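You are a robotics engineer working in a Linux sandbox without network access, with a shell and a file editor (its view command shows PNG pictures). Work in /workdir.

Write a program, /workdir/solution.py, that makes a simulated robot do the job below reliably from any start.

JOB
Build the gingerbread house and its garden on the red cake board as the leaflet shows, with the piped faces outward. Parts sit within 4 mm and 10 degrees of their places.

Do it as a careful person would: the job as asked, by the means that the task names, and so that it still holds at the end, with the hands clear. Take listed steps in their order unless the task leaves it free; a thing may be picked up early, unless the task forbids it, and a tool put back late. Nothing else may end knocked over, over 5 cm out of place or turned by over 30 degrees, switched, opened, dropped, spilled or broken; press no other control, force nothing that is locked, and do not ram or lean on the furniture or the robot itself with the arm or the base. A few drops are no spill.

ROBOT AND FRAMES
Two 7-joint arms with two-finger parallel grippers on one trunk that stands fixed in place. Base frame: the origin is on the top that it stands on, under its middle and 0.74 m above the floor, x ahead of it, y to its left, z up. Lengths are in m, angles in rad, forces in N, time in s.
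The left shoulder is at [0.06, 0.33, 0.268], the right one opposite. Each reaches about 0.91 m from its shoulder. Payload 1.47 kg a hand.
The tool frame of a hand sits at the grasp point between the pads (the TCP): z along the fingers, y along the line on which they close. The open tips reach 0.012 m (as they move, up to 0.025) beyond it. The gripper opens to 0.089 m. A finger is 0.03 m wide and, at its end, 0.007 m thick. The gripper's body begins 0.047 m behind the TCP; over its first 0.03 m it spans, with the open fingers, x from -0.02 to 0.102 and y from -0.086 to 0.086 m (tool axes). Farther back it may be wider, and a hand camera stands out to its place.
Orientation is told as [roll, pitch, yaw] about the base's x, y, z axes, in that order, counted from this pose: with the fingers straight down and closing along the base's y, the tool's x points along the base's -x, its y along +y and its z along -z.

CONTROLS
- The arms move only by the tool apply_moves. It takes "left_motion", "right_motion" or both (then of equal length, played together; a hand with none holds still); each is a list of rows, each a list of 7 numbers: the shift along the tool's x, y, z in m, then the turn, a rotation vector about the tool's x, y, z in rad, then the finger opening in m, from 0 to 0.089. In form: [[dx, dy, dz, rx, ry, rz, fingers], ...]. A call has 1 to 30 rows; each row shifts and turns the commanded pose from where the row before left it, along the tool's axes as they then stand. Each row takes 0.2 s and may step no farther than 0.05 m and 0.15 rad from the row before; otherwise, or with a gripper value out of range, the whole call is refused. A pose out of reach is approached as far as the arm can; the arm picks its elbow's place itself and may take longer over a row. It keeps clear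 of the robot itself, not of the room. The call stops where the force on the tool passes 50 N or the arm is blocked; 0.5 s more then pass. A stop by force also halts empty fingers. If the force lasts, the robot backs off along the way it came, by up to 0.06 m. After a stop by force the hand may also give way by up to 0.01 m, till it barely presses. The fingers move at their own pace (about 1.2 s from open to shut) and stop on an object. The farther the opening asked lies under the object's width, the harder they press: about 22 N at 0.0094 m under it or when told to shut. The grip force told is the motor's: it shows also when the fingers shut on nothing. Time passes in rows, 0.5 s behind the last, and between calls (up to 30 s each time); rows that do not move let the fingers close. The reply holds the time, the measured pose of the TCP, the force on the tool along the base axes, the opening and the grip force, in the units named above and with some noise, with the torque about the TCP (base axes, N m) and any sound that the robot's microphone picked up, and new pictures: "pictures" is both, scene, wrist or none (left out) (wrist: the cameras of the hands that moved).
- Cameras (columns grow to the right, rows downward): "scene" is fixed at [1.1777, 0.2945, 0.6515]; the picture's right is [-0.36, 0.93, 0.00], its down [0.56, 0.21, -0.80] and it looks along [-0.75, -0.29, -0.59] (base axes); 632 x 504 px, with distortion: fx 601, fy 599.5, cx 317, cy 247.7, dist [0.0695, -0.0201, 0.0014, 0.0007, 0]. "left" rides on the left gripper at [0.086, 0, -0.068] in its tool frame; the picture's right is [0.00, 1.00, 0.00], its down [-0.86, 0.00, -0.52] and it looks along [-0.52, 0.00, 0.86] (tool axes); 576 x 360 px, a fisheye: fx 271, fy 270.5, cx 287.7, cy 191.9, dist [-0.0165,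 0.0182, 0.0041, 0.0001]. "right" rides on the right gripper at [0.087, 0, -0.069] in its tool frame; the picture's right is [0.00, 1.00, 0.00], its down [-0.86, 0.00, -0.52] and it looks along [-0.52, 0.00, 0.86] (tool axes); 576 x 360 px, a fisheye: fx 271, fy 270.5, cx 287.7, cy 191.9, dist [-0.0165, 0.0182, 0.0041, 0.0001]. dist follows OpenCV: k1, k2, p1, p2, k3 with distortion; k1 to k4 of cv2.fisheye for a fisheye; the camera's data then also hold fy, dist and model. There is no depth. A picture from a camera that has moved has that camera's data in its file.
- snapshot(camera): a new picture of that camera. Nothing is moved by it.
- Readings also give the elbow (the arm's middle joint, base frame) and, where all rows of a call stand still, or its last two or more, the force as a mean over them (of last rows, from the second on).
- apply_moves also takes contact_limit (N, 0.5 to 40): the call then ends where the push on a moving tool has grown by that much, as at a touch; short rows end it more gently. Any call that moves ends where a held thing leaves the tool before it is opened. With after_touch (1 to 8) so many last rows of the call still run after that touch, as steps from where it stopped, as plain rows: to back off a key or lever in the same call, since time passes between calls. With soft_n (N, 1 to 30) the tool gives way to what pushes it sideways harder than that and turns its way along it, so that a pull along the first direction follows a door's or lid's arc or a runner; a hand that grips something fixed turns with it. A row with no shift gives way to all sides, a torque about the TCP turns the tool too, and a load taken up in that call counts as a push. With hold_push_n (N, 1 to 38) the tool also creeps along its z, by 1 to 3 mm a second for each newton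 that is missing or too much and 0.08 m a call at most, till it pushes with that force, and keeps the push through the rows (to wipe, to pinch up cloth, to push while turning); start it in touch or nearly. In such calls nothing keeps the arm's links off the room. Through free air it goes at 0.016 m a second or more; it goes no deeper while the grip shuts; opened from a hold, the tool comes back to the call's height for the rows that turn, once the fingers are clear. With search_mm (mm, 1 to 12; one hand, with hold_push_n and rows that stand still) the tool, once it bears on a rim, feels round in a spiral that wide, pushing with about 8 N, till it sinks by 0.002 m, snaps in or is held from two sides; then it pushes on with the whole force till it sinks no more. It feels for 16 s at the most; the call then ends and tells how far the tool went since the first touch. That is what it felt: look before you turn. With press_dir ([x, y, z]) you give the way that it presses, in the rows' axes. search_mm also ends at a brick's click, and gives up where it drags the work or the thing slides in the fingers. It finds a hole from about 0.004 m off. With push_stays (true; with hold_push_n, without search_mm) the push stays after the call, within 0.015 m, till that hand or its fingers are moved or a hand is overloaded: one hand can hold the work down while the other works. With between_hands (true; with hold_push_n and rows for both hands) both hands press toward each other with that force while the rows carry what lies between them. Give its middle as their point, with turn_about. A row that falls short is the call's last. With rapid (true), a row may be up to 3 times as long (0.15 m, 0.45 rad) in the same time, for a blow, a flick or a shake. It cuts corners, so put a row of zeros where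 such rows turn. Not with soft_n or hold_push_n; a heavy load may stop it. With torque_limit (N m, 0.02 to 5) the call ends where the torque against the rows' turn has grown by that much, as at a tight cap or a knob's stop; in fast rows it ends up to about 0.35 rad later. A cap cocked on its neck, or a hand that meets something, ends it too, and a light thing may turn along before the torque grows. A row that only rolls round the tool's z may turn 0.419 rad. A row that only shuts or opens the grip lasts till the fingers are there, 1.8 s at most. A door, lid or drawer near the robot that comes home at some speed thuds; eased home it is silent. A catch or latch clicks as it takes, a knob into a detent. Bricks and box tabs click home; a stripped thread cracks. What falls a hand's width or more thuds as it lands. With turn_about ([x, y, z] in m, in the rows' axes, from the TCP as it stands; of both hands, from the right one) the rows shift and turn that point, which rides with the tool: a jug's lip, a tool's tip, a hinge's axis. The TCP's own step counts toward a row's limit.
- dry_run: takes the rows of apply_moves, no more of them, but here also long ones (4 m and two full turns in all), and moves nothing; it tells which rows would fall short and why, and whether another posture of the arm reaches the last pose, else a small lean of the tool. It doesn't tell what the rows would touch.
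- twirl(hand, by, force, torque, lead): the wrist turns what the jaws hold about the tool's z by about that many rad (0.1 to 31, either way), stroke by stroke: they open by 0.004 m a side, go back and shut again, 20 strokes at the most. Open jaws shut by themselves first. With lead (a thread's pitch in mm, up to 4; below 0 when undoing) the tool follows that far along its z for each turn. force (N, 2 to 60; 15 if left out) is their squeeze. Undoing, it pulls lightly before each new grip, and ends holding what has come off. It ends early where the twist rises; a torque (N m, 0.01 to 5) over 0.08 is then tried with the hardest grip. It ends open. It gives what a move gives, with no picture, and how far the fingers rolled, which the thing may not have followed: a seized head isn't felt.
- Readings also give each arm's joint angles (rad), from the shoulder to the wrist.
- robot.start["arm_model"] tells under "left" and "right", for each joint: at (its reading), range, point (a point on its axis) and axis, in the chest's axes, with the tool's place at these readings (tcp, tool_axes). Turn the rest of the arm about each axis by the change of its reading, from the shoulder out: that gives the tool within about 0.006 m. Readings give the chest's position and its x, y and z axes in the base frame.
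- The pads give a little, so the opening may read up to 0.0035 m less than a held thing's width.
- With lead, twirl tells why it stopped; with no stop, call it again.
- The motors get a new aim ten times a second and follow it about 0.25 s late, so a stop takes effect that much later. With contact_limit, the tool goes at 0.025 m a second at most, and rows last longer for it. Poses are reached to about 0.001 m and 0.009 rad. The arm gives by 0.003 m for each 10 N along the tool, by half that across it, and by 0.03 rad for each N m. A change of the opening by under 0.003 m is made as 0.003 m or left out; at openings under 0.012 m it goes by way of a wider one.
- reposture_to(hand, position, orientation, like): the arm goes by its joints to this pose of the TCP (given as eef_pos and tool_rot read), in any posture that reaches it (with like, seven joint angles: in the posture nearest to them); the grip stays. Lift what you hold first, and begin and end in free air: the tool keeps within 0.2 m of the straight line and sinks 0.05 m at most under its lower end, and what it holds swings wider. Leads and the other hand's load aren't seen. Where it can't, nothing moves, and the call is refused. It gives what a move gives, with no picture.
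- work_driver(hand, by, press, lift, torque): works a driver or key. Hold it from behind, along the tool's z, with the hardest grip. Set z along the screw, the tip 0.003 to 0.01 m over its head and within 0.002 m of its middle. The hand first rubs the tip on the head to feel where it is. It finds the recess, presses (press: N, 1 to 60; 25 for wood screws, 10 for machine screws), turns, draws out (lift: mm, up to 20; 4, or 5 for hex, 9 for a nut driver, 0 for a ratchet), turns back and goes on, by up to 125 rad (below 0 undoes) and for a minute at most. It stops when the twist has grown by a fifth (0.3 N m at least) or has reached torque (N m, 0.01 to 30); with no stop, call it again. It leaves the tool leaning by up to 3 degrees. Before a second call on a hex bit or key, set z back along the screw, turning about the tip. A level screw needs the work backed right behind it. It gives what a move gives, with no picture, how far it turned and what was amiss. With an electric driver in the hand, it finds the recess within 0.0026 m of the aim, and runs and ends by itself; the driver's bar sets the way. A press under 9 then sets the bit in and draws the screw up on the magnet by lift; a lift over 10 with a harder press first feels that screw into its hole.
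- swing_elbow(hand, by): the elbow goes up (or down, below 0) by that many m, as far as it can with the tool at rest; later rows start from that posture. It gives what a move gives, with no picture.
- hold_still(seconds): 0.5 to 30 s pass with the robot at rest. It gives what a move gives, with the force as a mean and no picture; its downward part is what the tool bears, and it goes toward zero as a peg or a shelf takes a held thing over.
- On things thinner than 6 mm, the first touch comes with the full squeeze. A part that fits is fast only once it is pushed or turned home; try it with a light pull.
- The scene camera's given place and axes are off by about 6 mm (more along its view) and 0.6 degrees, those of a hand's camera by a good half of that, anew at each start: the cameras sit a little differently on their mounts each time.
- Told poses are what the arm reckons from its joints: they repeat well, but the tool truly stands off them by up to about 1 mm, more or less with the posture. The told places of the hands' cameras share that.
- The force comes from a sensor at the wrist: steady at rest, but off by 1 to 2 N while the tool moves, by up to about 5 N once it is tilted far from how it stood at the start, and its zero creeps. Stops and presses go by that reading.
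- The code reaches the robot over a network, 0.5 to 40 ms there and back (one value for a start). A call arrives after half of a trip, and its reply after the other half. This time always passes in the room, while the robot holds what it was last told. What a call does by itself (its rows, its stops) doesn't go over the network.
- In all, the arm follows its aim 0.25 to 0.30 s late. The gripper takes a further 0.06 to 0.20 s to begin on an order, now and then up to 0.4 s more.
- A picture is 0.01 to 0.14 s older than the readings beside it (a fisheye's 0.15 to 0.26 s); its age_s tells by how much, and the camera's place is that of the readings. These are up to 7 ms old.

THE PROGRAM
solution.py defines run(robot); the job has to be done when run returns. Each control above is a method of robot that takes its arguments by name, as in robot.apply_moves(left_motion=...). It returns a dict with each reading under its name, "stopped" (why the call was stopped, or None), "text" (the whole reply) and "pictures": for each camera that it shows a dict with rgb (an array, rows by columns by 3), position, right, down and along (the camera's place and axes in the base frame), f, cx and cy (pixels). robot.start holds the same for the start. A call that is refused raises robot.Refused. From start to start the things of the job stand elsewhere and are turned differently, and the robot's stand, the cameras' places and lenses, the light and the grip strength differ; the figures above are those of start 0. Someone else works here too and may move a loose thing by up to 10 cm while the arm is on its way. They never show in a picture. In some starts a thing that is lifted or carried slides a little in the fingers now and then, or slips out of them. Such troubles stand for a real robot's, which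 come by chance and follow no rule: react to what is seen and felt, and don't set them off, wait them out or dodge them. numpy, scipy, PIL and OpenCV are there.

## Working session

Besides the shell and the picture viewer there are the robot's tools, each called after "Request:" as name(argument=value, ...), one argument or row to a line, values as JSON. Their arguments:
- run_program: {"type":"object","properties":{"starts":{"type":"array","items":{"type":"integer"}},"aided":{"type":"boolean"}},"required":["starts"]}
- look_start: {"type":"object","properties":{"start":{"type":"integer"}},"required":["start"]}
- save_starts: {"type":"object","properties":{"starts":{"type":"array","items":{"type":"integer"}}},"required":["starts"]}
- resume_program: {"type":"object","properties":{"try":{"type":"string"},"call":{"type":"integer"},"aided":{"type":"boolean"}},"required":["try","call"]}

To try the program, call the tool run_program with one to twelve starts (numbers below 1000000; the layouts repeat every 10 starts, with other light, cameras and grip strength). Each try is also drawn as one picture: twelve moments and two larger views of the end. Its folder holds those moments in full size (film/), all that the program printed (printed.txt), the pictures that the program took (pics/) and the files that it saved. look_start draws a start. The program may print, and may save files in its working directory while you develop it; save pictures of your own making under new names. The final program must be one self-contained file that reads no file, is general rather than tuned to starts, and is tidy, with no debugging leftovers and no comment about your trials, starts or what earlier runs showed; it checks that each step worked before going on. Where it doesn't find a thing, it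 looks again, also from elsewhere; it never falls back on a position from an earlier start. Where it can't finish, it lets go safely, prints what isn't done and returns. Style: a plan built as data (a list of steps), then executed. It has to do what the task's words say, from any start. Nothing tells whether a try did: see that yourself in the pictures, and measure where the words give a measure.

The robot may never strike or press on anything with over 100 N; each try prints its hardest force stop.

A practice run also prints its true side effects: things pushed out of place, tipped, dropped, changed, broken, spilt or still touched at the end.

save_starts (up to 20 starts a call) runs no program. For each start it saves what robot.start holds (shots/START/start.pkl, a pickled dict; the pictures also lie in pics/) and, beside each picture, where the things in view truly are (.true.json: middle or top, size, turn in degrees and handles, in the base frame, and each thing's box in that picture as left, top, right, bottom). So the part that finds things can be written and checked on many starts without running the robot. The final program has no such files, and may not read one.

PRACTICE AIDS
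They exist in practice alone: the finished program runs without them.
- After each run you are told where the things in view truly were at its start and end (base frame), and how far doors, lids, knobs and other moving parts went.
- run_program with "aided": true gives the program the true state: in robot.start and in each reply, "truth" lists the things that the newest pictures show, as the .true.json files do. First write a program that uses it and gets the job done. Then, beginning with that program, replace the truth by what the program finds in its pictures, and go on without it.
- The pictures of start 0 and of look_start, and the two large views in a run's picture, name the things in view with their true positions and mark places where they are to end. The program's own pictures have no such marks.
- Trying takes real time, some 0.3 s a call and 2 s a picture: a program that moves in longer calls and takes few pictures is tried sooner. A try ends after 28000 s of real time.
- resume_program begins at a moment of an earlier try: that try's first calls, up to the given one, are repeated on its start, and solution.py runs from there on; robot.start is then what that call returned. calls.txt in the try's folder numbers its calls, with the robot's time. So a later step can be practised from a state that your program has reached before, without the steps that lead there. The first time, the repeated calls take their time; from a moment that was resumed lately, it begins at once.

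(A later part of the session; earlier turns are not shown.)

```bash
cd /workdir && cat src/d_arms.py src/z_debug.py
```

```text
# ---------------------------------------------------------------- the hands

UPPER_ARM, FOREARM, WRIST_OFFSET, HAND = 0.298, 0.351, 0.076, 0.247
ARM_RADIUS = 56  # mm
WIDEST = 89  # the fingers' opening in mm
LIMB = Shape("black", [lathed([(45, -80), (90, -35), (90, 370), (45, 415)])], spacing=100)


def fingertip(opening):
    """How far the tips reach beyond the tool point, in mm."""
    return np.sqrt(55 ** 2 - (opening / 2 - 9) ** 2) - 30


@lru_cache(maxsize=None)
def hand_shape(opening):
    half, tip = opening / 2, fingertip(opening)
    finger = [box((-15.5, 15.5), (half, half + 7), (tip - 40, tip)),
              np.vstack([box((-9, 9), (half + 6, half + 7), (tip - 1,)),
                         box((-9, 9), (half + 6, half + 13), (tip - 48, tip - 8))]),
              np.vstack([box((-14, 14), (half + 3, half + 17), (tip - 42,)),
                         box((-14, 14), (half + 3, min(half + 50, 86)), (tip - 80, tip - 62))])]
    body = [np.vstack([box((-22, 22), (-54, 54), (-46,)), box((-38, 38), (-54, 54), (-150,))]),
            np.vstack([box((72, 105), (-14, 14), (-62, -95)), box((30, 35), (-14, 14), (-110, -130))]),
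            lathed([(48, -150), (48, -290)])]
    return Shape("black", finger + [piece * (1, -1, 1) for piece in finger] + body, spacing=6)


def downward(heading, lean=0.0):
    """The tool pointing down with its camera toward the heading, the fingers leaning that way."""
    return turn("z", heading) @ turn("x", 180) @ turn("y", lean)


def at_least(height, tool):
    """The pose, lifted to that height if it is lower."""
    return pose(position=(0, 0, max(0, height - tool[2, 3]))) @ tool


def between(start, end, share):
    return pose((start @ twist(np.r_[0, 0, 0, rotvec(inv(start) @ end) * share]))[:3, :3],
                start[:3, 3] + share * (end[:3, 3] - start[:3, 3]))


def apart(a, b):
    """The distance (mm) and the angle (degrees) between two poses."""
    return np.array([norm(a[:3, 3] - b[:3, 3]) / MM, norm(rotvec(inv(a) @ b)) / DEG])


def in_steps(poses, mm, degrees):
    """The poses after the first, with as many between them as keep each step that short."""
    steps = []
    for start, end in zip(poses, poses[1:]):
        count = max(1, int(np.ceil((apart(start, end) / (mm, degrees)).max())))
        steps += [between(start, end, (k + 1) / count) for k in range(count)]
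    return steps


def still_ahead(steps, tool, skip=1):
    """The steps that follow the one nearest to the tool; at least the last."""
    return steps[np.argmin([apart(tool, step).sum() for step in steps]) + skip:] or steps[-1:]


class Hitch(Exception):
    """A step did not go as planned."""


class Link:
    """The robot, with its newest readings."""

    def __init__(self, robot):
        self.robot, self.readings = robot, dict(robot.start)

    def call(self, control, **arguments):
        try:
            reply = getattr(self.robot, control)(**arguments)
        except self.robot.Refused as refusal:
            raise Hitch(f"{control} was refused: {refusal}") from refusal
        self.readings.update(reply)
        return reply


class Aim:
    """The commanded pose, from which rows count. It is never told, so it is filtered out of the readings."""
    SCATTER = np.diag([(0.3 * MM) ** 2] * 3 + [(0.3 * DEG) ** 2] * 3)

    def __init__(self, reading):
        self.pose, self.doubt = reading, 2 * self.SCATTER

    def advance(self, end):
        lever = np.eye(6)
        lever[:3, 3:] = np.cross(np.eye(3), end[:3, 3] - self.pose[:3, 3]).T
        self.pose, self.doubt = end, lever @ self.doubt @ lever.T + self.SCATTER / 100

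    def correct(self, reading):
        gain = self.doubt @ inv(self.doubt + self.SCATTER)
        miss = np.r_[reading[:3, 3] - self.pose[:3, 3], rotvec(reading @ inv(self.pose))]
        self.pose = about(self.pose[:3, 3], twist(gain @ miss)) @ self.pose
        self.doubt = self.doubt - gain @ self.doubt


class Arm:
    def __init__(self, link, side):
        self.link, self.side, self.camera = link, side, Camera()
        model = link.readings["arm_model"][side]
        self.shoulder = np.add(link.readings["chest position"], model["point"][0])
        self.sense = np.sign(model["axis"][0][2])
        self.bound = np.inf  # the bearing beyond which the shoulder is not to turn
        self.aim = Aim(self.told)
        self.error = np.eye(4)  # takes the told pose to the one that the camera sees
        self.opening = min(self.width, WIDEST)
        self.load, self.hold = None, np.eye(4)  # the part in the fingers and its pose in the tool's frame
        self.origin = None  # where the tool stood when it took the part

    def reading(self, name):
        return np.array(self.link.readings[f"{self.side}_{name}"])

    @property
    def told(self):
        return pose(Rotation.from_euler("xyz", self.reading("tool_rot")).as_matrix(),
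                    self.reading("eef_pos")) @ downward(180)

    @property
    def tool(self):
        return self.error @ self.told

    @property
    def width(self):
        return float(self.reading("width")) / MM

    @property
    def hand(self):
        return Body(hand_shape(round(self.width)), self.tool)

    @property
    def limbs(self):
        """Generous hulls round the upper arm and the forearm."""
        elbow = self.reading("elbow")
        return [Body(LIMB, pointing(elbow, joint)) for joint in self.skeleton(self.told)[[0, 2]]]

    def bearing(self, tool):
        x, y, _ = tool[:3, 3] - self.shoulder
        return np.arctan2(y, x)

    def wrist(self, tool):
        """The tool's tilt from straight down (a rotation vector) and its roll from the middle of its range."""
        axis = np.cross((0, 0, -1), tool[:3, 2])
        tilt = unit(axis) * np.arctan2(norm(axis), -tool[2, 2])
        level = twist(np.r_[0, 0, 0, -tilt]) @ tool
        return np.r_[tilt, (np.arctan2(level[1, 0], level[0, 0]) - self.bearing(tool) + np.pi) % (2 * np.pi) - np.pi]

    def sweep(self, *stops):
        """Poses round the shoulder through the stops, turning the wrist the way its range allows."""
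        wrists = [self.wrist(stop) for stop in stops]
        roll = -self.sense * self.reading("joint angles")[6]
        wrists[0][3] += 2 * np.pi * round((roll - wrists[0][3]) / (2 * np.pi))
        poses = [stops[0]]
        for start, end, first, last in zip(stops, stops[1:], wrists, wrists[1:]):
            swing = (self.bearing(end) - self.bearing(start)) / DEG
            unswung = about(self.shoulder, turn("z", -swing)) @ end
            for share in np.linspace(0, 1, 2 + int(max(norm(last - first) / 0.8, abs(swing) / 30)))[1:]:
                place = about(self.shoulder, turn("z", share * swing)) @ between(start, unswung, share)
                wrist = first + share * (last - first)
                heading = (self.bearing(place) + wrist[3]) / DEG
                poses.append(twist(np.r_[place[:3, 3], wrist[:3]]) @ downward(heading))
        return poses

    def skeleton(self, tool):
        """Shoulder, elbow, wrist, flange and tool point, with the elbow straight above the line to the wrist."""
        flange = tool @ shift(z=-HAND / MM)
        wrist = moved(flange, WRIST_OFFSET * unit(moved(inv(flange), self.shoulder) * (1, 1, 0)))
        reach = wrist - self.shoulder
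        along = (UPPER_ARM ** 2 - FOREARM ** 2 + reach @ reach) / (2 * norm(reach))
        upward = np.sqrt(max(0, UPPER_ARM ** 2 - along ** 2)) * unit(np.cross(reach, np.cross((0, 0, 1), reach)))
        elbow = self.shoulder + along * unit(reach) + upward
        return np.array([self.shoulder, elbow, wrist, flange[:3, 3], tool[:3, 3]])

    def outline(self, tool):
        """Points along the forearm and the hand."""
        joints = self.skeleton(tool)
        return np.vstack([along_segment(a, b, 0.03) for a, b in zip(joints[1:], joints[2:])])

    def stoop(self, tool):
        """How far the upper arm leans toward the hand, in radians."""
        _, elbow, wrist, _, _ = self.skeleton(tool) - self.shoulder
        return np.arctan2(elbow[:2] @ unit(wrist[:2]), elbow[2])

    def strain(self, tool):
        """How awkward a pose is: 0 when easy, 1 near the end of the reach or of the wrist's range,
        where the elbow begins to stand out behind the robot, or the hand to meet the other shoulder."""
        reach = norm(self.skeleton(tool)[2] - self.shoulder)
        outward = tool[:2, 2] @ unit((tool[:3, 3] - self.shoulder)[:2])
        camera, flange = (norm((moved(tool, point) - self.shoulder * (1, -1, 1))[:2])
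                          for point in ((0.1, 0, -0.07), (0, 0, -HAND)))
        excess = [(reach - 0.55) / 0.07, (abs(self.wrist(tool)[3]) - 2.2) / 0.7, (outward - 0.5) / 0.4,
                  (-0.1 - self.stoop(tool)) / 0.2, (0.22 - camera) / 0.1, (0.17 - flange) / 0.007]
        return (np.maximum(excess, 0) ** 2).sum()

    def rows(self, poses):
        return [[*map(float, np.r_[step[:3, 3], rotvec(step)]), self.opening * MM]
                for step in (inv(a) @ b for a, b in zip([self.aim.pose] + poses, poses))]

    def reaches(self, poses):
        reply = self.link.call("dry_run", **{f"{self.side}_motion": self.rows(poses)})
        return "fall short" not in reply["text"]

    def follow(self, poses, mm=25, degrees=8, **options):
        """Moves through the poses in rows of at most that size. Tells whether it got to the end."""
        steps = in_steps([self.aim.pose] + [inv(self.error) @ p for p in poses], mm, degrees)
        for _ in range(len(steps) // 30 + 3):
            batch = steps[:30]
            stop = self.link.call("apply_moves", **{f"{self.side}_motion": self.rows(batch)}, **options)["stopped"]
            if self.load:
                self.load.pose = self.tool @ self.hold
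            if not stop and (apart(self.told, batch[-1]) < 6).all():
                self.aim.advance(batch[-1])
                self.aim.correct(self.told)
                steps = steps[30:]
            else:
                self.aim = Aim(self.told)
                if "left the tool" not in (stop or ""):
                    break
                self.check_load()  # a mere twitch of the grip stops the call too
                steps = in_steps([self.told] + still_ahead(steps, self.told), mm, degrees)
            if not steps:
                return True
        return False

    def feel(self, poses, mm=5, force=3.0):
        """Moves slowly and stops at a touch."""
        return self.follow(poses, mm, 4, contact_limit=force)

    def pause(self, **options):
        return self.link.call("apply_moves", **{f"{self.side}_motion": self.rows([self.aim.pose])}, **options)

    def set_fingers(self, *openings):
        for opening in (*openings, openings[-1]):
            self.opening = float(np.clip(opening, 0, WIDEST))
            self.pause()

    def grips(self):
        """Whether the fingers bear on something. A light grip drowns in the noise now and then, so it is read anew."""
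        for _ in range(8):
            if self.reading("grip_force") > 0.35:
                return self.width > 3.5
            self.pause()
        return False

    def check_load(self):
        if self.load and not self.grips():
            self.load = None
            raise Hitch("the part slipped out of the fingers")

    def grasp(self, width, squeeze):
        """Closes on something that wide; anew if the grip is slack, for the fingers never stop quite alike."""
        self.set_fingers(width - squeeze)
        for _ in range(4):
            if self.reading("grip_force") < 1.5:
                self.set_fingers(width + 12, width - squeeze)

    def pinch(self, width, squeeze, force):
        """Closes on something brittle. Fingers that meet a thing well short of their goal squeeze with full force,
        so they close a little farther each time, and the hand moves over where only one of them bears."""
        self.set_fingers(width + 6)
        unloaded = self.reading("contact_force")
        for opening in (width + 1.2, width + 0.2, *np.linspace(width - squeeze, width - 0.9, 20)):
            self.set_fingers(opening)
            push = (self.reading("contact_force") - unloaded) @ self.told[:3, 1]
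            if opening < width and abs(push) < 0.8 and self.reading("grip_force") > force:
                return
            self.set_fingers(width + 6)
            if abs(push) > 0.4:
                self.follow([self.error @ self.aim.pose @ shift(y=np.clip(push / 2, -1, 1))])
        self.set_fingers(width - 0.9)

    def raise_elbow(self):
        """Keeps the elbow above the line to the hand, where it is clear of the room."""
        sag = self.skeleton(self.told)[1, 2] - self.reading("elbow")[2]
        if sag > 0.012 and abs(self.reading("joint angles")[2]) > 0.3:
            self.link.call("swing_elbow", hand=self.side, by=float(sag))
            self.aim = Aim(self.told)

    def unwind(self, *ahead):
        """Takes the twist out of the upper arm, but for what keeps the shoulder within its bound here and on
        the way to the poses ahead; it follows the wrist, and a little its roll. The hand needs free air around it."""
        like, tools = self.reading("joint angles"), (self.told, *ahead)
        bearings = np.array([self.bearing(pose(position=self.skeleton(tool)[2])) for tool in tools])
        rolls = np.array([self.wrist(tool)[3] for tool in tools])
        skew = min(0, self.bound - (bearings - 0.14 * (rolls - rolls[0])).max())
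        if skew or abs(like[2]) > 0.3:
            like[[0, 2, 4, 6]] = self.sense * np.array([bearings[0] + skew, -1.5 * skew, 0, -rolls[0]])
            like[1] = self.stoop(self.told) - 0.18
            with suppress(Hitch):
                self.link.call("reposture_to", hand=self.side, position=self.reading("eef_pos").tolist(),
                               orientation=self.reading("tool_rot").tolist(), like=like.tolist())
                self.aim = Aim(self.told)


# ======== DEBUG
import pickle, time, traceback
np.set_printoptions(precision=2, suppress=True, linewidth=200)
_LOG = []; _S = {'n': 0, 't': 0.0, 'b': None, 'f': None, 'k': 0}
def _p(*a):
    print(f"[{_S['n']:3d} {_S['t']:6.1f}]", *a, file=_S['f'], flush=True)
def _six(M): return np.r_[M[:3, 3] / MM, rotvec(M) / DEG].round(1)
def _name(b): return KINDS[b.shape].name if b.shape in KINDS else b.shape.colour
def _flush():
    while _LOG:
        e = _LOG.pop(0)
        if _S['k']: pickle.dump(e, _S['k'])
_call = Link.call
def _call2(self, control, **a):
    _flush()
    try: r = _call(self, control, **a)
    except Hitch as e:
        _p('REFUSED', e); raise
    _LOG.append((control, a, r)); _S['n'] += 1; _S['t'] = r.get('time_s', _S['t'])
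    if control == 'dry_run':
        if 'every row' not in r['text']: _p('   dry', r['text'][:300])
    elif not a.get('pictures'):
        for h in ('left', 'right'):
            if h + '_motion' in a or a.get('hand') == h:
                B = inv(_S['b'].board.pose)
                _p('     ', control[:5], h[0], len(a.get(h + '_motion', [])), 'c%g' % a['contact_limit'] if 'contact_limit' in a else '', (moved(B, r[h + '_eef_pos']) / MM).round(1), 'q', np.round(r[h + '_joint angles'], 1),
                   'F', (B[:3, :3] @ r[h + '_contact_force']).round(1), 'w', round(r[h + '_width'] / MM, 1), r[h + '_grip_force'], ('TOUCH ' + r['stopped'][11:17] if 'as much as was asked' in r['stopped'] else r['stopped']) if r['stopped'] else '', {k: v for k, v in r.items() if k not in self.robot.start and not any(x in k for x in ('truth', 'joints allow', 'mean force', 'stopped in'))} or '')
    return r
Link.call = _call2
_fit = fit
def fit(views, bodies, scene, unknowns, reaches, *a, **k):
    t = time.process_time(); found = _S['found'] = _fit(views, bodies, scene, unknowns, reaches, *a, **k)
    if len(unknowns) == 1:
        if bodies[0].shape is not BOARD and unknowns[0].spread[1] < 2e-4: _p('   wide', np.r_[unknowns[0].total[:3] / MM, unknowns[0].total[3:] / DEG].round(1), '%.2f/%d' % agreement(found, bodies[0]))
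        elif bodies[0].shape is BOARD and (agreement(found, bodies[1])[0] < .7 or norm(unknowns[0].total[:3]) > 1e-3): _p('   BOARD', unknowns[0].total / MM, agreement(found, bodies[1]))
    elif any(b.shape is BOARD for b in bodies):
        _p('   fit', round(time.process_time() - t, 1), 's', ' '.join(str(np.r_[u.total[:3] / MM, u.total[3:] / DEG].round(1)[:3 if u.views else 6]) for u in unknowns[:4]),
           '|', ' '.join(_name(b)[:5] + ':' + ','.join('%.2f/%d' % agreement([m for m in found if m.view is v], b) for v in views) for b in bodies[1:3]))
    return found
def _wrap(name, after):
    f = getattr(Builder, name)
    def g(self, *a, **k):
        _S['b'] = self
        if name == 'carry_out': _p('STEP', a[0].name)
        try: r = f(self, *a, **k)
        except Hitch as e:
            if not hasattr(e, 'told'): e.told = 1; _p('HITCH in', name, e); print('@', _S['n'], name)
            raise
        if after: after(self, r, *a)
        return r
    setattr(Builder, name, g)
def _done(self, r, step, *a):
    if step in self.placed:
        part = self.placed[step]
        _p('PLACED', step.name)
_wrap('carry_out', _done)
_wrap('survey', lambda s, r: _p('SURVEY', _six(s.board.pose), [_six(c.mount) for c in (s.arms[0].camera, s.arms[1].camera, s.scene_camera)]))
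_wrap('choose', lambda s, m, *a: m and _p('  move', m.arm.side, _six(m.pick), _six(m.goal)))
for _n in ('pick', 'put', 'park', 'put_back', 'set_down'): _wrap(_n, None)
def _off(self, step):
    part = self.placed[step]
    return min((_six(inv(self.board.pose @ step.place @ pose(position=part.shape.centre)) @ part.pose @ s @ pose(position=part.shape.centre)) for s in KINDS[part.shape].symmetries), key=norm)
_measure = Builder.measure
_V = []
def _measure2(s, views, loose, reaches=(6, 4, 3)):
    found = _measure(s, views, loose, reaches)
    if reaches == (4, 3, 3): _V[:] = [(k, *agreement(found, p), _off(s, k)) for k, p in s.placed.items()]
    return found
Builder.measure = _measure2
def _ins(s, f):
    _p('  INSPECT', ' '.join('%s:%.2f/%d/%.1f/%.0f' % (KINDS[k.shape].name[:3], a, n, norm(o[:3]), norm(o[3:])) for k, a, n, o in _V))
    for k, a, n, o in _V:
        if k not in s.placed: _p('AMISS', k.name, a, n, o); print('AMISS', _S['n'], k.name)
    _V.clear()
_wrap('inspect', _ins)
_wrap('find', lambda s, r, p: _p('  FOUND', _name(p), _six(inv(s.board.pose) @ p.pose)))
_locate = locate
def locate(views, part, *a):
    t = time.process_time(); r = _locate(views, part, *a); _p('   locate', round(time.process_time() - t, 1), 's', r, _six(inv(_S['b'].board.pose) @ part.pose)); return r
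_photo = Builder.photograph
def _photo2(self, *a, **k):
    views = _photo(self, *a, **k)
    _LOG[-1][1]['state'] = dict(board=self.board.pose, tray=self.tray.pose, poses=[p.pose for p in self.parts], loads=[self.parts.index(x.load) if x.load else None for x in self.arms],
                                mounts=[v.camera.mount for v in views], placed={s.name: self.parts.index(p) for s, p in self.placed.items()},
                                by=[f.name for f in traceback.extract_stack()[-6:-1]])
    return views
Builder.photograph = _photo2
_run = run
def run(robot):
    _S['f'] = open('log.txt', 'w'); t = time.time()
    if type(robot).__name__ != 'Fake': _S['k'] = open('log.pkl', 'wb'); _LOG.append(robot.start)
    try: _run(robot)
    except Exception:
        _p(traceback.format_exc()); print(traceback.format_exc()[-60:])
    finally:
        _flush()
        if _S['k']: _S['k'].close()
        print('real', round(time.time() - t), 'cpu', round(time.process_time()))
```

Request:
run_program(
  starts=[137,147,157,131,132,167],
)

```text
start 137: the program ran to its end; ended at 940 s after 541 calls; force stops 0; side effects: none; picture: runs/037_start137/film.png
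truly, at the start (base frame, m): red cake board middle [0.391, 0.023, 0.02], turned 43.0 degrees; gingerbread gable middle [0.148, -0.06, 0.058], turned 43.0 degrees; gingerbread gable middle [0.491, 0.26, 0.058], turned 43.0 degrees; gingerbread roof panel middle [0.192, -0.108, 0.043], turned 43.0 degrees; gingerbread roof panel middle [0.536, 0.213, 0.043], turned 43.0 degrees; gingerbread side panel middle [0.259, -0.135, 0.036], turned 43.0 degrees; gingerbread side panel middle [0.558, 0.145, 0.036], turned 43.0 degrees; chocolate door middle [0.115, -0.179, 0.033], turned 43.0 degrees; forked tree biscuit middle [0.185, -0.203, 0.043], turned 43.0 degrees; pointed tree biscuit middle [0.237, -0.244, 0.052], turned 43.0 degrees; gingerbread fence middle [0.307, -0.179, 0.026], turned 43.0 degrees; forked tree biscuit middle [0.631, 0.213, 0.043], turned 43.0 degrees; pointed tree biscuit middle [0.668, 0.159, 0.052], turned 43.0 degrees; gingerbread fence middle [0.599, 0.094, 0.026], turned 43.0 degrees; wafer roll middle [0.504, -0.097, 0.019], turned -47.0 degrees; yellow fruit drop middle [0.358, -0.22, 0.021], turned 43.0 degrees
truly, at the end (base frame, m): red cake board middle [0.391, 0.023, 0.02], turned 43.0 degrees; gingerbread gable middle [0.391, 0.023, 0.07], turned 43.0 degrees; gingerbread gable middle [0.333, 0.085, 0.07], turned -137.0 degrees; gingerbread roof panel middle [0.339, 0.032, 0.098], turned -47.0 degrees; gingerbread roof panel middle [0.385, 0.076, 0.098], turned 133.0 degrees; gingerbread side panel middle [0.329, 0.022, 0.048], turned -47.0 degrees; gingerbread side panel middle [0.396, 0.086, 0.048], turned 133.0 degrees; chocolate door middle [0.397, 0.018, 0.045], turned 43.0 degrees; forked tree biscuit middle [0.29,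 -0.013, 0.055], turned 43.0 degrees; pointed tree biscuit middle [0.29, -0.013, 0.064], turned -47.0 degrees; gingerbread fence middle [0.384, -0.1, 0.038], turned 43.0 degrees; forked tree biscuit middle [0.435, 0.123, 0.055], turned 43.0 degrees; pointed tree biscuit middle [0.435, 0.122, 0.064], turned -47.0 degrees; gingerbread fence middle [0.515, 0.022, 0.038], turned 43.0 degrees; wafer roll middle [0.363, 0.053, 0.126], turned -137.0 degrees; yellow fruit drop middle [0.404, -0.031, 0.033], turned 43.0 degrees
The house and its garden are built.
real 1046 cpu 97

start 147: the program ran to its end; ended at 960 s after 573 calls; force stops 0; side effects: none; picture: runs/037_start147/film.png
truly, at the start (base frame, m): red cake board middle [0.391, 0.023, 0.02], turned 43.0 degrees; gingerbread gable middle [0.148, -0.06, 0.058], turned 43.0 degrees; gingerbread gable middle [0.491, 0.26, 0.058], turned 43.0 degrees; gingerbread roof panel middle [0.192, -0.108, 0.043], turned 43.0 degrees; gingerbread roof panel middle [0.536, 0.213, 0.043], turned 43.0 degrees; gingerbread side panel middle [0.259, -0.135, 0.036], turned 43.0 degrees; gingerbread side panel middle [0.558, 0.145, 0.036], turned 43.0 degrees; chocolate door middle [0.115, -0.179, 0.033], turned 43.0 degrees; forked tree biscuit middle [0.185, -0.203, 0.043], turned 43.0 degrees; pointed tree biscuit middle [0.237, -0.244, 0.052], turned 43.0 degrees; gingerbread fence middle [0.307, -0.179, 0.026], turned 43.0 degrees; forked tree biscuit middle [0.631, 0.213, 0.043], turned 43.0 degrees; pointed tree biscuit middle [0.668, 0.159, 0.052], turned 43.0 degrees; gingerbread fence middle [0.599, 0.094, 0.026], turned 43.0 degrees; wafer roll middle [0.504, -0.097, 0.019], turned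 -47.0 degrees; yellow fruit drop middle [0.358, -0.22, 0.021], turned 43.0 degrees
truly, at the end (base frame, m): red cake board middle [0.391, 0.023, 0.02], turned 43.0 degrees; gingerbread gable middle [0.391, 0.023, 0.07], turned 44.0 degrees; gingerbread gable middle [0.333, 0.085, 0.07], turned -137.0 degrees; gingerbread roof panel middle [0.339, 0.032, 0.098], turned -47.0 degrees; gingerbread roof panel middle [0.386, 0.076, 0.098], turned 133.0 degrees; gingerbread side panel middle [0.329, 0.022, 0.048], turned -46.0 degrees; gingerbread side panel middle [0.396, 0.086, 0.048], turned 133.0 degrees; chocolate door middle [0.397, 0.017, 0.045], turned 43.0 degrees; forked tree biscuit middle [0.289, -0.013, 0.055], turned 43.0 degrees; pointed tree biscuit middle [0.289, -0.014, 0.064], turned -47.0 degrees; gingerbread fence middle [0.383, -0.1, 0.038], turned 43.0 degrees; forked tree biscuit middle [0.435, 0.123, 0.055], turned 43.0 degrees; pointed tree biscuit middle [0.435, 0.123, 0.064], turned -47.0 degrees; gingerbread fence middle [0.515, 0.022, 0.038], turned 43.0 degrees; wafer roll middle [0.363, 0.053, 0.126], turned -137.0 degrees; yellow fruit drop middle [0.405, -0.031, 0.033], turned 43.0 degrees
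The house and its garden are built.
real 1098 cpu 97

start 157: the program ran to its end; ended at 922 s after 538 calls; force stops 0; side effects: none; picture: runs/037_start157/film.png
truly, at the start (base frame, m): red cake board middle [0.391, 0.023, 0.02], turned 43.0 degrees; gingerbread gable middle [0.148, -0.06, 0.058], turned 43.0 degrees; gingerbread gable middle [0.491, 0.26, 0.058], turned 43.0 degrees; gingerbread roof panel middle [0.192, -0.108, 0.043], turned 43.0 degrees; gingerbread roof panel middle [0.536, 0.213, 0.043], turned 43.0 degrees; gingerbread side panel middle [0.259, -0.135, 0.036], turned 43.0 degrees; gingerbread side panel middle [0.558, 0.145, 0.036], turned 43.0 degrees; chocolate door middle [0.115, -0.179, 0.033], turned 43.0 degrees; forked tree biscuit middle [0.185, -0.203, 0.043], turned 43.0 degrees; pointed tree biscuit middle [0.237, -0.244, 0.052], turned 43.0 degrees; gingerbread fence middle [0.307, -0.179, 0.026], turned 43.0 degrees; forked tree biscuit middle [0.631, 0.213, 0.043], turned 43.0 degrees; pointed tree biscuit middle [0.668, 0.159, 0.052], turned 43.0 degrees; gingerbread fence middle [0.599, 0.094, 0.026], turned 43.0 degrees; wafer roll middle [0.504, -0.097, 0.019], turned -47.0 degrees; yellow fruit drop middle [0.358, -0.22, 0.021], turned 43.0 degrees
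truly, at the end (base frame, m): red cake board middle [0.391, 0.023, 0.02], turned 43.0 degrees; gingerbread gable middle [0.392, 0.023, 0.07], turned 43.0 degrees; gingerbread gable middle [0.334, 0.085, 0.07], turned -137.0 degrees; gingerbread roof panel middle [0.34, 0.031, 0.098], turned -47.0 degrees; gingerbread roof panel middle [0.386, 0.077, 0.098], turned 133.0 degrees; gingerbread side panel middle [0.329, 0.022, 0.048], turned -47.0 degrees; gingerbread side panel middle [0.397, 0.085, 0.048], turned 133.0 degrees; chocolate door middle [0.397, 0.017, 0.045], turned 43.0 degrees; forked tree biscuit middle [0.289, -0.014, 0.055], turned 43.0 degrees; pointed tree biscuit middle [0.289, -0.013, 0.064], turned -47.0 degrees; gingerbread fence middle [0.384, -0.1, 0.038], turned 43.0 degrees; forked tree biscuit middle [0.436, 0.123, 0.055], turned 43.0 degrees; pointed tree biscuit middle [0.437, 0.123, 0.064], turned -47.0 degrees; gingerbread fence middle [0.515, 0.022, 0.038], turned 43.0 degrees; wafer roll middle [0.363, 0.054, 0.126], turned -137.0 degrees; yellow fruit drop middle [0.405, -0.03, 0.033], turned 43.0 degrees
The house and its garden are built.
real 1068 cpu 100

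start 131: the program ran to its end; ended at 886 s after 522 calls; force stops 0; side effects: none; picture: runs/037_start131/film.png
truly, at the start (base frame, m): red cake board middle [0.417, 0.03, 0.02], turned 44.0 degrees; gingerbread gable middle [0.175, -0.056, 0.058], turned 44.0 degrees; gingerbread gable middle [0.515, 0.268, 0.058], turned 44.0 degrees; gingerbread roof panel middle [0.219, -0.103, 0.043], turned 44.0 degrees; gingerbread roof panel middle [0.56, 0.221, 0.043], turned 44.0 degrees; gingerbread side panel middle [0.286, -0.13, 0.036], turned 44.0 degrees; gingerbread side panel middle [0.583, 0.153, 0.036], turned 44.0 degrees; chocolate door middle [0.143, -0.176, 0.033], turned 44.0 degrees; forked tree biscuit middle [0.213, -0.199, 0.043], turned 44.0 degrees; pointed tree biscuit middle [0.266, -0.239, 0.052], turned 44.0 degrees; gingerbread fence middle [0.334, -0.173, 0.026], turned 44.0 degrees; forked tree biscuit middle [0.655, 0.222, 0.043], turned 44.0 degrees; pointed tree biscuit middle [0.693, 0.168, 0.052], turned 44.0 degrees; gingerbread fence middle [0.624, 0.103, 0.026], turned 44.0 degrees; wafer roll middle [0.531, -0.09, 0.019], turned -46.0 degrees; yellow fruit drop middle [0.386, -0.213, 0.021], turned 44.0 degrees
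truly, at the end (base frame, m): red cake board middle [0.417, 0.03, 0.02], turned 44.0 degrees; gingerbread gable middle [0.417, 0.03, 0.07], turned 44.0 degrees; gingerbread gable middle [0.359, 0.092, 0.07], turned -136.0 degrees; gingerbread roof panel middle [0.365, 0.038, 0.099], turned -46.0 degrees; gingerbread roof panel middle [0.412, 0.083, 0.099], turned 134.0 degrees; gingerbread side panel middle [0.355, 0.028, 0.048], turned -46.0 degrees; gingerbread side panel middle [0.421, 0.092, 0.048], turned 134.0 degrees; chocolate door middle [0.422, 0.024, 0.045], turned 44.0 degrees; forked tree biscuit middle [0.315, -0.008, 0.055], turned 44.0 degrees; pointed tree biscuit middle [0.315, -0.008, 0.064], turned -46.0 degrees; gingerbread fence middle [0.411, -0.093, 0.038], turned 44.0 degrees; forked tree biscuit middle [0.46, 0.13, 0.055], turned 44.0 degrees; pointed tree biscuit middle [0.459, 0.13, 0.064], turned -46.0 degrees; gingerbread fence middle [0.541, 0.03, 0.038], turned 44.0 degrees; wafer roll middle [0.388, 0.061, 0.126], turned -136.0 degrees; yellow fruit drop middle [0.43, -0.024, 0.033], turned 44.0 degrees
The house and its garden are built.
real 1041 cpu 98

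start 132: the program ran to its end; ended at 930 s after 545 calls; force stops 0; side effects: none; picture: runs/037_start132/film.png
truly, at the start (base frame, m): red cake board middle [0.414, 0.028, 0.02], turned 47.0 degrees; gingerbread gable middle [0.177, -0.073, 0.058], turned 47.0 degrees; gingerbread gable middle [0.498, 0.271, 0.058], turned 47.0 degrees; gingerbread roof panel middle [0.225, -0.117, 0.043], turned 47.0 degrees; gingerbread roof panel middle [0.545, 0.227, 0.043], turned 47.0 degrees; gingerbread side panel middle [0.293, -0.139, 0.036], turned 47.0 degrees; gingerbread side panel middle [0.572, 0.161, 0.036], turned 47.0 degrees; chocolate door middle [0.154, -0.194, 0.033], turned 47.0 degrees; forked tree biscuit middle [0.225, -0.213, 0.043], turned 47.0 degrees; pointed tree biscuit middle [0.279, -0.25, 0.052], turned 47.0 degrees; gingerbread fence middle [0.344, -0.18, 0.026], turned 47.0 degrees; forked tree biscuit middle [0.64, 0.234, 0.043], turned 47.0 degrees; pointed tree biscuit middle [0.681, 0.182, 0.052], turned 47.0 degrees; gingerbread fence middle [0.617, 0.113, 0.026], turned 47.0 degrees; wafer roll middle [0.535, -0.085, 0.019], turned -43.0 degrees; yellow fruit drop middle [0.398, -0.217, 0.021], turned 47.0 degrees
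truly, at the end (base frame, m): red cake board middle [0.414, 0.028, 0.02], turned 47.0 degrees; gingerbread gable middle [0.415, 0.027, 0.07], turned 47.0 degrees; gingerbread gable middle [0.353, 0.086, 0.07], turned -133.0 degrees; gingerbread roof panel middle [0.361, 0.034, 0.098], turned -43.0 degrees; gingerbread roof panel middle [0.405, 0.08, 0.099], turned 137.0 degrees; gingerbread side panel middle [0.352, 0.022, 0.048], turned -42.0 degrees; gingerbread side panel middle [0.416, 0.09, 0.048], turned 137.0 degrees; chocolate door middle [0.42, 0.022, 0.045], turned 48.0 degrees; forked tree biscuit middle [0.315, -0.016, 0.055], turned 47.0 degrees; pointed tree biscuit middle [0.315, -0.016, 0.064], turned -43.0 degrees; gingerbread fence middle [0.416, -0.096, 0.038], turned 47.0 degrees; forked tree biscuit middle [0.451, 0.13, 0.055], turned 47.0 degrees; pointed tree biscuit middle [0.45, 0.13, 0.064], turned -42.0 degrees; gingerbread fence middle [0.538, 0.036, 0.038], turned 48.0 degrees; wafer roll middle [0.384, 0.057, 0.126], turned -133.0 degrees; yellow fruit drop middle [0.432, -0.025, 0.033], turned 62.0 degrees
@ 443 pick
back left drop: the part is not where it was
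The house and its garden are built.
real 1035 cpu 100

start 167: the program ran to its end; ended at 2600 s after 1245 calls; force stops 0; side effects: none; picture: runs/037_start167/film.png
truly, at the start (base frame, m): red cake board middle [0.391, 0.023, 0.02], turned 43.0 degrees; gingerbread gable middle [0.148, -0.06, 0.058], turned 43.0 degrees; gingerbread gable middle [0.491, 0.26, 0.058], turned 43.0 degrees; gingerbread roof panel middle [0.192, -0.108, 0.043], turned 43.0 degrees; gingerbread roof panel middle [0.536, 0.213, 0.043], turned 43.0 degrees; gingerbread side panel middle [0.259, -0.135, 0.036], turned 43.0 degrees; gingerbread side panel middle [0.558, 0.145, 0.036], turned 43.0 degrees; chocolate door middle [0.115, -0.179, 0.033], turned 43.0 degrees; forked tree biscuit middle [0.185, -0.203, 0.043], turned 43.0 degrees; pointed tree biscuit middle [0.237, -0.244, 0.052], turned 43.0 degrees; gingerbread fence middle [0.307, -0.179, 0.026], turned 43.0 degrees; forked tree biscuit middle [0.631, 0.213, 0.043], turned 43.0 degrees; pointed tree biscuit middle [0.668, 0.159, 0.052], turned 43.0 degrees; gingerbread fence middle [0.599, 0.094, 0.026], turned 43.0 degrees; wafer roll middle [0.504, -0.097, 0.019], turned -47.0 degrees; yellow fruit drop middle [0.358, -0.22, 0.021], turned 43.0 degrees
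truly, at the end (base frame, m): red cake board middle [0.391, 0.023, 0.02], turned 43.0 degrees; gingerbread gable middle [0.4, 0.013, 0.068], turned 43.0 degrees; gingerbread gable middle [0.298, 0.124, 0.019], turned -138.0 degrees; gingerbread roof panel middle [0.275, 0.034, 0.056], turned -13.0 degrees; gingerbread roof panel middle [0.388, 0.102, 0.057], turned 130.0 degrees; gingerbread side panel middle [0.332, 0.027, 0.048], turned -47.0 degrees; gingerbread side panel middle [0.392, 0.082, 0.049], turned 133.0 degrees; chocolate door middle [0.402, 0.012, 0.044], turned 43.0 degrees; forked tree biscuit middle [0.289, -0.014, 0.055], turned 43.0 degrees; pointed tree biscuit middle [0.29, -0.015, 0.064], turned -46.0 degrees; gingerbread fence middle [0.384, -0.1, 0.038], turned 43.0 degrees; forked tree biscuit middle [0.436, 0.123, 0.055], turned 43.0 degrees; pointed tree biscuit middle [0.436, 0.122, 0.064], turned -47.0 degrees; gingerbread fence middle [0.515, 0.022, 0.038], turned 43.0 degrees; wafer roll middle [0.322, 0.064, 0.042], turned 87.0 degrees; yellow fruit drop middle [0.405, -0.031, 0.033], turned 43.0 degrees
@ 510 put
back right drop: the part does not go in
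@ 560 put
back right drop: the part does not go in
AMISS 600 front gable
AMISS 600 door
AMISS 600 right roof panel
AMISS 600 left roof panel
AMISS 600 wafer roll on the ridge
@ 735 carry_out
front gable: no hand can bring the part to its place
@ 745 carry_out
front gable: no hand can bring the part to its place
@ 755 carry_out
front gable: no hand can bring the part to its place
@ 764 carry_out
front gable: no hand can bring the part to its place
AMISS 776 right roof panel
@ 804 carry_out
right roof panel: the part is nowhere to be seen
@ 841 carry_out
right roof panel: the part is nowhere to be seen
@ 882 carry_out
right roof panel: the part is nowhere to be seen
@ 921 carry_out
left roof panel: the part is nowhere to be seen
@ 959 carry_out
left roof panel: the part is nowhere to be seen
@ 1000 carry_out
left roof panel: the part is nowhere to be seen
@ 1039 carry_out
left roof panel: the part is nowhere to be seen
AMISS 1081 wafer roll on the ridge
@ 1104 carry_out
wafer roll on the ridge: the part is nowhere to be seen
@ 1137 carry_out
wafer roll on the ridge: the part is nowhere to be seen
@ 1170 carry_out
wafer roll on the ridge: the part is nowhere to be seen
Not done: front gable, right roof panel, left roof panel, wafer roll on the ridge
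real 2562 cpu 311
```

View /workdir/runs/037_start167/film.png

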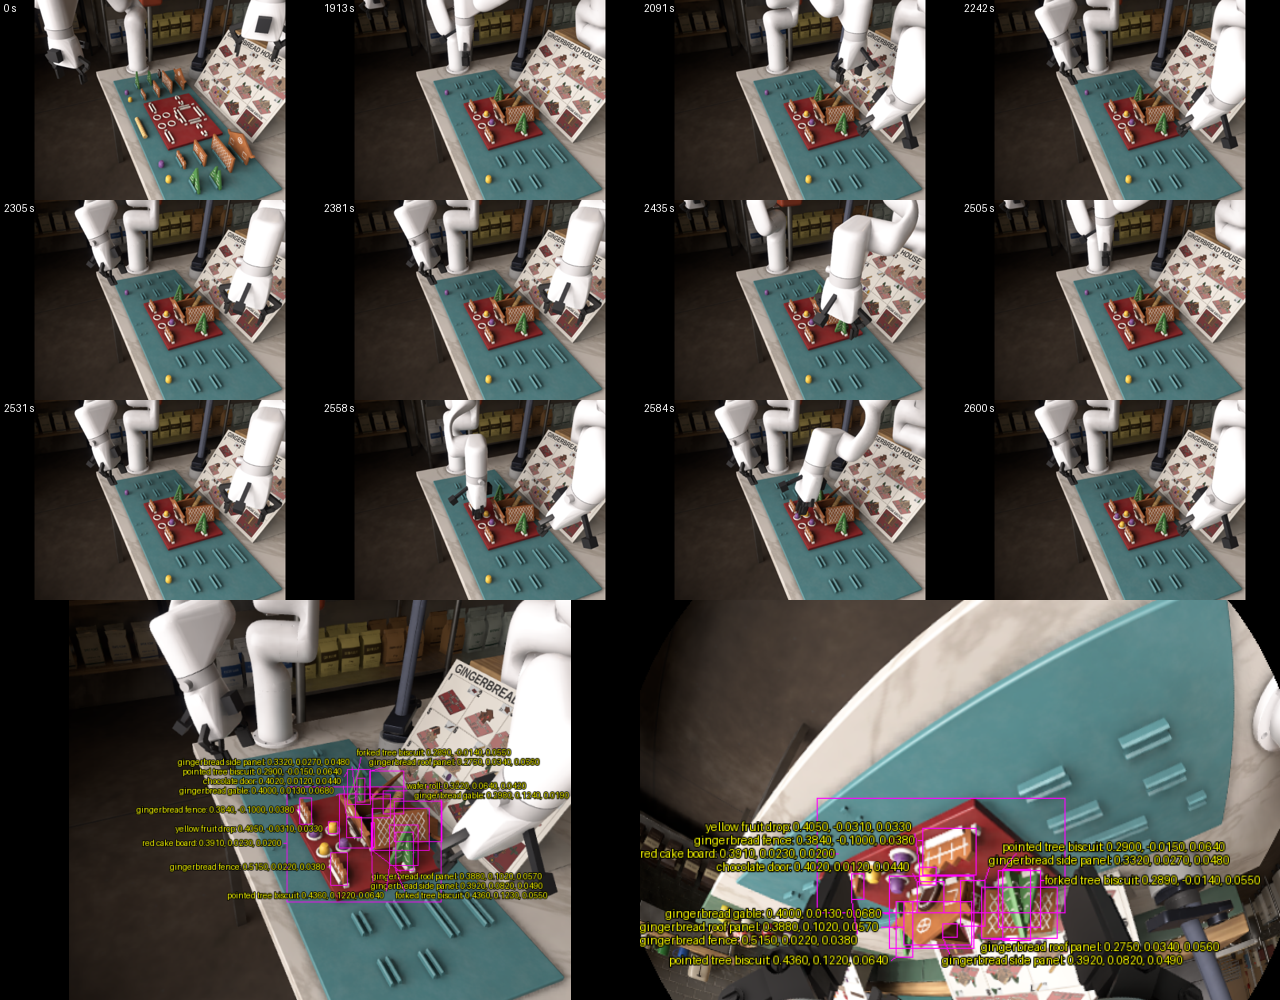

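```bash
cd /workdir && grep -c leant runs/037*/log.txt; cat lr; W=230 ./lr 037_start167 470 565
```

```text
runs/037_start131/log.txt:0
runs/037_start132/log.txt:0
runs/037_start137/log.txt:0
runs/037_start147/log.txt:0
runs/037_start157/log.txt:0
runs/037_start167/log.txt:0
#!/bin/bash
# lr run first last : log lines by call number
awk -v a=$2 -v b=$3 '{ if (match($0,/^\[ *[0-9]+/)) n=substr($0,2,RLENGTH-1)+0; if (n>=a && n<=b) print }' /workdir/runs/$1/log.txt | grep -v -E '^  |^$|Traceback' | sed "$([ -n "$Q" ] || echo 's/ q \[[^]]*\]//;') s/  */ /g; s/apply //; s/\[ /[/g; s/ \]/]/g; s/^\[\([0-9]*\) [0-9.]*\]/\1/; s/fit .* \(\[[^]]*\] |\)/fit \1/" | cut -c1-${W:-200}
470 fit [0.2 0.6 0. 0.1 0. 0.2] | white:0.94/299,0.93/402,0.94/71 purpl:0.85/34,0.91/34,1.00/15
471 l 7 c3 [189.9 -153.8 42.2] F [-0.1 -0. 0.] w 33.3 0.0 
472 l 1 [189.9 -153.7 42.3] F [-0.3 0.1 0.3] w 19.6 7.0 
473 l 1 [189.9 -153.7 42.3] F [-0.1 0.1 0.3] w 19.6 7.2 
474 l 3 [189.9 -153.4 55.4] F [-0.4 -0. -0.5] w 19.6 7.0 
475 l 13 [27. -47.1 115.7] F [-0.1 0.1 -0.2] w 19.6 7.0 
477 l 8 c3 [27.4 -47.6 78.] F [-0.2 0.1 -0.2] w 19.6 6.6 
478 fit [0. -0.2 0. 0. -0. -0.] | white:0.97/354,0.93/398,0.94/400 purpl:0.76/29,0.61/18,0.00/0
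478 wide [-0. -0.1 0.1 0. -0.2 -0.] 0.67/46
479 l 9 c4 [26.9 -47.6 57.1] F [-0.7 0.8 -0.1] w 19.6 7.2 TOUCH row 9 
480 l 3 [26.9 -46.7 55.3] F [-1.4 -0.2 -0.5] w 19.6 7.0 
481 l 2 c4 [26.9 -47.2 54.] F [-0.8 0.5 0.1] w 19.6 6.9 
482 fit [0. 0. 0. -0. 0. -0.] | white:0.96/313,0.91/352,0.94/325 purpl:0.60/20,0.62/8,0.00/0
482 wide [0.1 0. -0.1 -0. 0.1 -0.] 0.68/28
482 wide [5.9 -0. -5.1 -0. -7.9 -0.] 0.76/51
482 wide [0.1 -0. -0.2 -0. -1. -0.] 0.77/52
483 l 5 [27.4 -47.1 77.7] F [-0.3 0.1 -0.2] w 19.6 7.3 
484 fit [-0.1 -0. -0.1 0. 0. -0.] | white:0.96/349,0.93/395,0.94/398 purpl:0.68/25,0.38/16,0.25/12
484 wide [-0.1 -0. -0.5 0. -0.5 -0.] 0.52/54
484 wide [-0.2 -0. -1. 0. -5. -0.] 0.65/54
484 wide [-0. -0. 0. 0. -0.3 -0.] 0.66/53
485 l 12 c4 [26.9 -41.8 73.4] F [0.1 -0.1 -0.] w 19.6 7.0 TOUCH row 4 
486 l 3 [27.2 -41.1 70.2] F [0.5 -1. 3.8] w 19.6 6.8 
487 l 12 c4 [26.6 -39.2 67.2] F [-0.1 -0.4 -0.] w 19.6 7.2 TOUCH row 5 
488 l 3 [27.4 -38.2 65.1] F [-0.1 -0. 0.1] w 19.6 7.2 
489 l 11 c4 [27.1 -40. 54.3] F [-0.4 -0.2 0.3] w 19.6 6.9 TOUCH row 10 
490 l 3 [27.1 -39.7 54.1] F [-1.2 -0.8 3.] w 19.6 6.9 
491 l 4 c4 [27. -39.8 53.8] F [-0.5 -1.4 0.1] w 19.6 7.5 TOUCH row 4 
492 l 3 [26.7 -39.8 53.7] F [-0.2 -0.6 4.7] w 19.6 7.5 
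493 fit [0.1 -0. 0.1 -0. -0. -0.] | white:0.84/289,0.92/355,0.93/360 purpl:0.85/27,0.35/17,0.53/15
493 wide [0.4 0. 0.2 -0. 0.3 0.] 0.53/60
493 wide [2.5 -0. -1.2 -0. 4.9 -0.] 0.76/63
493 wide [0. -0. 0. -0. 0.3 -0.] 0.73/64
494 l 4 [26. -39.7 68.3] F [-0.2 -0.4 -0.2] w 19.6 6.9 
495 fit [-0.1 0.1 -0.1 0. 0. 0.] | white:0.83/319,0.92/388,0.94/400 purpl:0.68/28,0.53/19,0.41/17
495 wide [-0. 0. -0.5 0. 0.1 0.] 0.58/64
495 wide [-1.5 0. -1.9 -0. -7.7 -0.] 0.58/62
496 l 10 c4 [26.2 -37.4 57.6] F [-0.8 -0.3 0.4] w 19.6 6.5 TOUCH row 8 
497 l 3 [26.5 -37.8 57.5] F [-1. 0.2 3.4] w 19.6 6.9 
498 l 6 c4 [26.2 -37.4 57.2] F [0. -0.8 0.7] w 19.6 6.8 TOUCH row 4 
499 l 3 [26.3 -37.7 57.1] F [0.1 0.4 6.3] w 19.6 7.1 
500 fit [0.1 -0. 0.1 0. -0. -0.] | white:0.88/310,0.90/366,0.95/372 purpl:0.39/28,0.67/18,0.53/17
500 wide [0. -0. 0.5 0. -0.3 -0.] 0.60/62
500 wide [-0. -0. -0.2 0. -1.5 -0.] 0.60/62
500 wide [-1.4 -0. -3. 0. -13.4 -0.] 0.74/61
500 wide [0. -0. -0.2 0. -1.2 -0.] 0.72/61
501 l 3 [26.1 -37. 66.5] F [-0.3 0.1 0.2] w 19.6 7.1 
502 fit [0. 0. -0. -0. -0. -0.] | white:0.88/329,0.89/388,0.93/402 purpl:0.79/24,0.61/18,0.56/16
502 wide [-0. 0. 0.1 0. -0.4 0.] 0.66/59
502 wide [0.3 -0. -0.7 0. -4.3 -0.] 0.61/59
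503 l 13 c4 [27.3 -34. 65.2] F [0. -1.1 0.8] w 19.6 7.1 TOUCH row 7 
504 l 3 [25.9 -35.7 64.9] F [1. -1. 3.4] w 19.6 7.5 
505 l 12 c4 [26.9 -35.7 64.9] F [2. -0.8 2.2] w 19.6 7.0 TOUCH row 4 
506 l 3 [26.9 -35.5 63.8] F [1.1 -1.3 6.3] w 19.6 7.3 
507 l 11 c4 [27.1 -35.5 63.8] F [1.6 -1.2 2.1] w 19.6 7.3 TOUCH row 3 
508 l 3 [27.6 -36.9 63.1] F [1.1 -0.5 8.1] w 19.6 6.8 
509 fit [0.1 0.1 0. 0. -0. 0.] | white:0.85/289,0.89/386,0.94/388 purpl:0.68/25,0.58/19,0.78/18
509 wide [0.1 0. -0.2 0. -0.3 0.] 0.73/62
509 wide [0.1 0. -0.5 0. -4.6 0.] 0.64/64
510 l 1 [27.6 -36.6 64.] F [2.1 -0.5 2.7] w 19.6 7.1 
510 HITCH in put the part does not go in
511 l 16 [190.7 -151.5 148.4] F [0. -0.1 -0.2] w 19.6 7.3 
512 l 16 c3 [191.4 -153.2 71.5] F [-0.4 -0.2 -0.6] w 19.6 6.8 
513 l 11 c4 [191.1 -154.5 44.] F [-0.4 -0.2 0.4] w 19.6 7.6 TOUCH row 11 
514 l 3 [190.8 -154.8 44.] F [0.2 0.2 3.3] w 19.6 7.5 
515 l 1 [189.6 -153.8 41.4] F [-0.4 0.1 -0.4] w 25.6 0.1 
516 l 1 [189.7 -153.9 41.5] F [-0.2 0.1 -0.2] w 25.6 0.1 
517 l 6 [188.9 -153.6 76.6] F [-0.1 0.1 -0.3] w 25.6 0.0 
518 l 1 [188.6 -153.7 77.4] F [-0.1 -0.4 -0.5] w 33.6 0.0 
519 l 1 [188.7 -153.6 77.4] F [-0.4 -0.1 -0.3] w 33.6 0.0 
520 l 7 [188.4 -154.2 116.2] F [-0.1 -0.1 -0.5] w 33.6 0.1 
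521 l 15 [249.6 50.1 169.2] F [-0.5 1. 0.2] w 88.7 0.0 
522 repos l 0 [249.6 49.7 169.3] F [-1. 1.2 0.4] w 88.7 0.0 
523 r 1 [-190.7 -195.2 149.2] F [-0.5 -0.2 -0.3] w 88.7 0.0 
524 r 1 [-190.7 -195.2 149.2] F [-0.4 -0.2 -0.2] w 88.7 0.1 
525 r 7 [-199.9 -207.7 185.1] F [-0.3 -0.4 -0.2] w 88.7 0.1 
526 r 3 [-189.7 -195.9 150.] F [-0.6 -0.4 -0.4] w 88.7 0.0 
526 STEP back right drop
527 locate 0.1 s 0.8282828282828283 [190.7 -148.6 11.1 24.5 -0.9 -0.8]
528 l 13 [191.1 -152.7 125.3] F [-0.2 -0.2 -0.1] w 88.7 0.0 
529 locate 0.0 s 0.782608695652174 [189.7 -149.2 10.6 24. 2. 5.9]
529 FOUND purple drop [189.7 -149.2 10.6 24. 2. 5.9]
530 l 13 [249.7 50. 170.1] F [-0.6 1.1 0.2] w 88.7 0.0 
531 repos l 0 [249.9 49.6 170.1] F [-0.7 0.8 0.2] w 88.7 0.1 
532 repos l 0 [249.8 49.7 170.1] F [-0.7 1. 0.3] w 88.7 0.0 
533 move left [0. 4.5 35.1 110.4 -110.4 29.6] [0. 0. 0. -0. -0. -135.]
534 l 13 [191. -157.2 72.4] F [-0.1 -0.1 -0.1] w 33.6 0.1 
535 l 1 c3 [191.3 -156.1 71.7] F [-0.4 0.1 -0.1] w 33.6 0.1 
536 fit [0.7 -0.2 -0.1 -0.1 -0.1 -0.1] | white:0.96/221,0.90/403,0.66/56 purpl:0.70/23,0.90/29,1.00/12
537 l 7 c3 [191.7 -159.4 45.8] F [-0.4 -0. 0.1] w 33.6 0.1 
538 l 1 [191.7 -159.4 45.7] F [-0.4 -0. 0.1] w 19.2 6.1 
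539 l 1 [191.7 -159.4 45.7] F [-0.2 -0.2 0.2] w 19.2 5.6 
540 l 3 [191.7 -158.9 60.2] F [-0.2 -0.2 -0.1] w 19.2 5.9 
541 l 26 [30.4 -51.5 144.8] F [-1. 1.4 -0.1] w 19.2 5.3 
543 l 13 c3 [30.6 -52. 112.6] F [-0.9 0.7 0.8] w 19.2 5.7 TOUCH row 9 
544 l 3 [29.9 -51.1 127.5] F [-0.9 1. -0.3] w 19.2 5.9 
545 fit [-0. 0.1 0. -0. 0. -0.] | white:0.71/234,0.91/403,0.89/464 purpl:0.26/19,0.67/15,1.00/19
545 wide [-0.2 0. -0. -0. -0.5 -0.] 0.57/54
546 l 2 [30.5 -50.9 141.5] F [-0.9 1.4 -0.3] w 19.2 5.6 
548 l 12 c3 [30.1 -51.6 112.8] F [-0.3 1. 0.] w 19.2 5.3 TOUCH row 8 
549 l 3 [29.6 -51.2 127.7] F [-1.2 1. -0.4] w 19.2 5.7 
550 fit [-0. 0.1 0. -0. 0. -0.] | white:0.69/233,0.91/402,0.90/465 purpl:0.38/21,0.80/15,1.00/19
550 wide [-0.1 0. 0.3 -0. -0. -0.] 0.61/57
550 wide [-4.8 0. -0.3 -0. 13.5 -0.] 0.68/60
551 l 2 [29.9 -51.9 141.2] F [-1. 1.2 -0.5] w 19.2 6.0 
553 l 12 c3 [30.4 -51.9 112.9] F [-0.4 1.3 0.3] w 19.2 5.5 TOUCH row 8 
554 l 3 [29.9 -52.4 127.2] F [-0.8 1.5 -0.4] w 19.2 6.5 
555 fit [0. 0. 0. -0. 0. -0.] | white:0.66/231,0.91/402,0.90/464 purpl:0.33/21,0.53/15,0.90/20
555 wide [0. 0. -0. -0. 0.1 -0.] 0.65/55
555 wide [-4.1 0. -0.9 -0. 11.9 -0.] 0.68/59
555 wide [-0. 0. 0. -0. 1.5 -0.] 0.69/58
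556 l 4 [25.3 -45.6 153.3] F [-0.7 0.7 -0.4] w 19.2 5.5 
558 l 15 c3 [24.7 -46.6 120.9] F [-0.4 0.7 -0.1] w 19.2 5.9 TOUCH row 9 
559 l 3 [24.8 -45.6 135.1] F [-0.7 1. -0.4] w 19.2 6.2 
560 fit [-0.1 0.1 0. -0. 0. -0.] | white:0.62/241,0.91/403,0.89/470 purpl:0.65/23,0.53/15,0.96/23
560 wide [-0.2 0. 0.3 -0. 0.2 -0.] 0.79/61
560 wide [-1.6 0. 0.1 -0. 6.7 -0.] 0.86/63
560 wide [-0.1 0. -0.1 -0. 0.5 -0.] 0.86/63
560 HITCH in put the part does not go in
561 l 19 [192. -158.6 148.2] F [-0.4 0.1 0.1] w 19.2 6.1 
562 l 15 c3 [191.6 -159.1 74.] F [-0.4 -0.2 0.] w 19.2 6.2 
563 l 11 c4 [191.6 -159.4 45.5] F [-0.7 0.3 2.8] w 19.2 5.5 
564 l 1 [191.6 -158.9 44.1] F [-0.6 -0.2 0.2] w 25.6 0.0 
565 l 1 [191.7 -159. 44.4] F [-0.3 -0.2 0.3] w 25.6 0.1 
```

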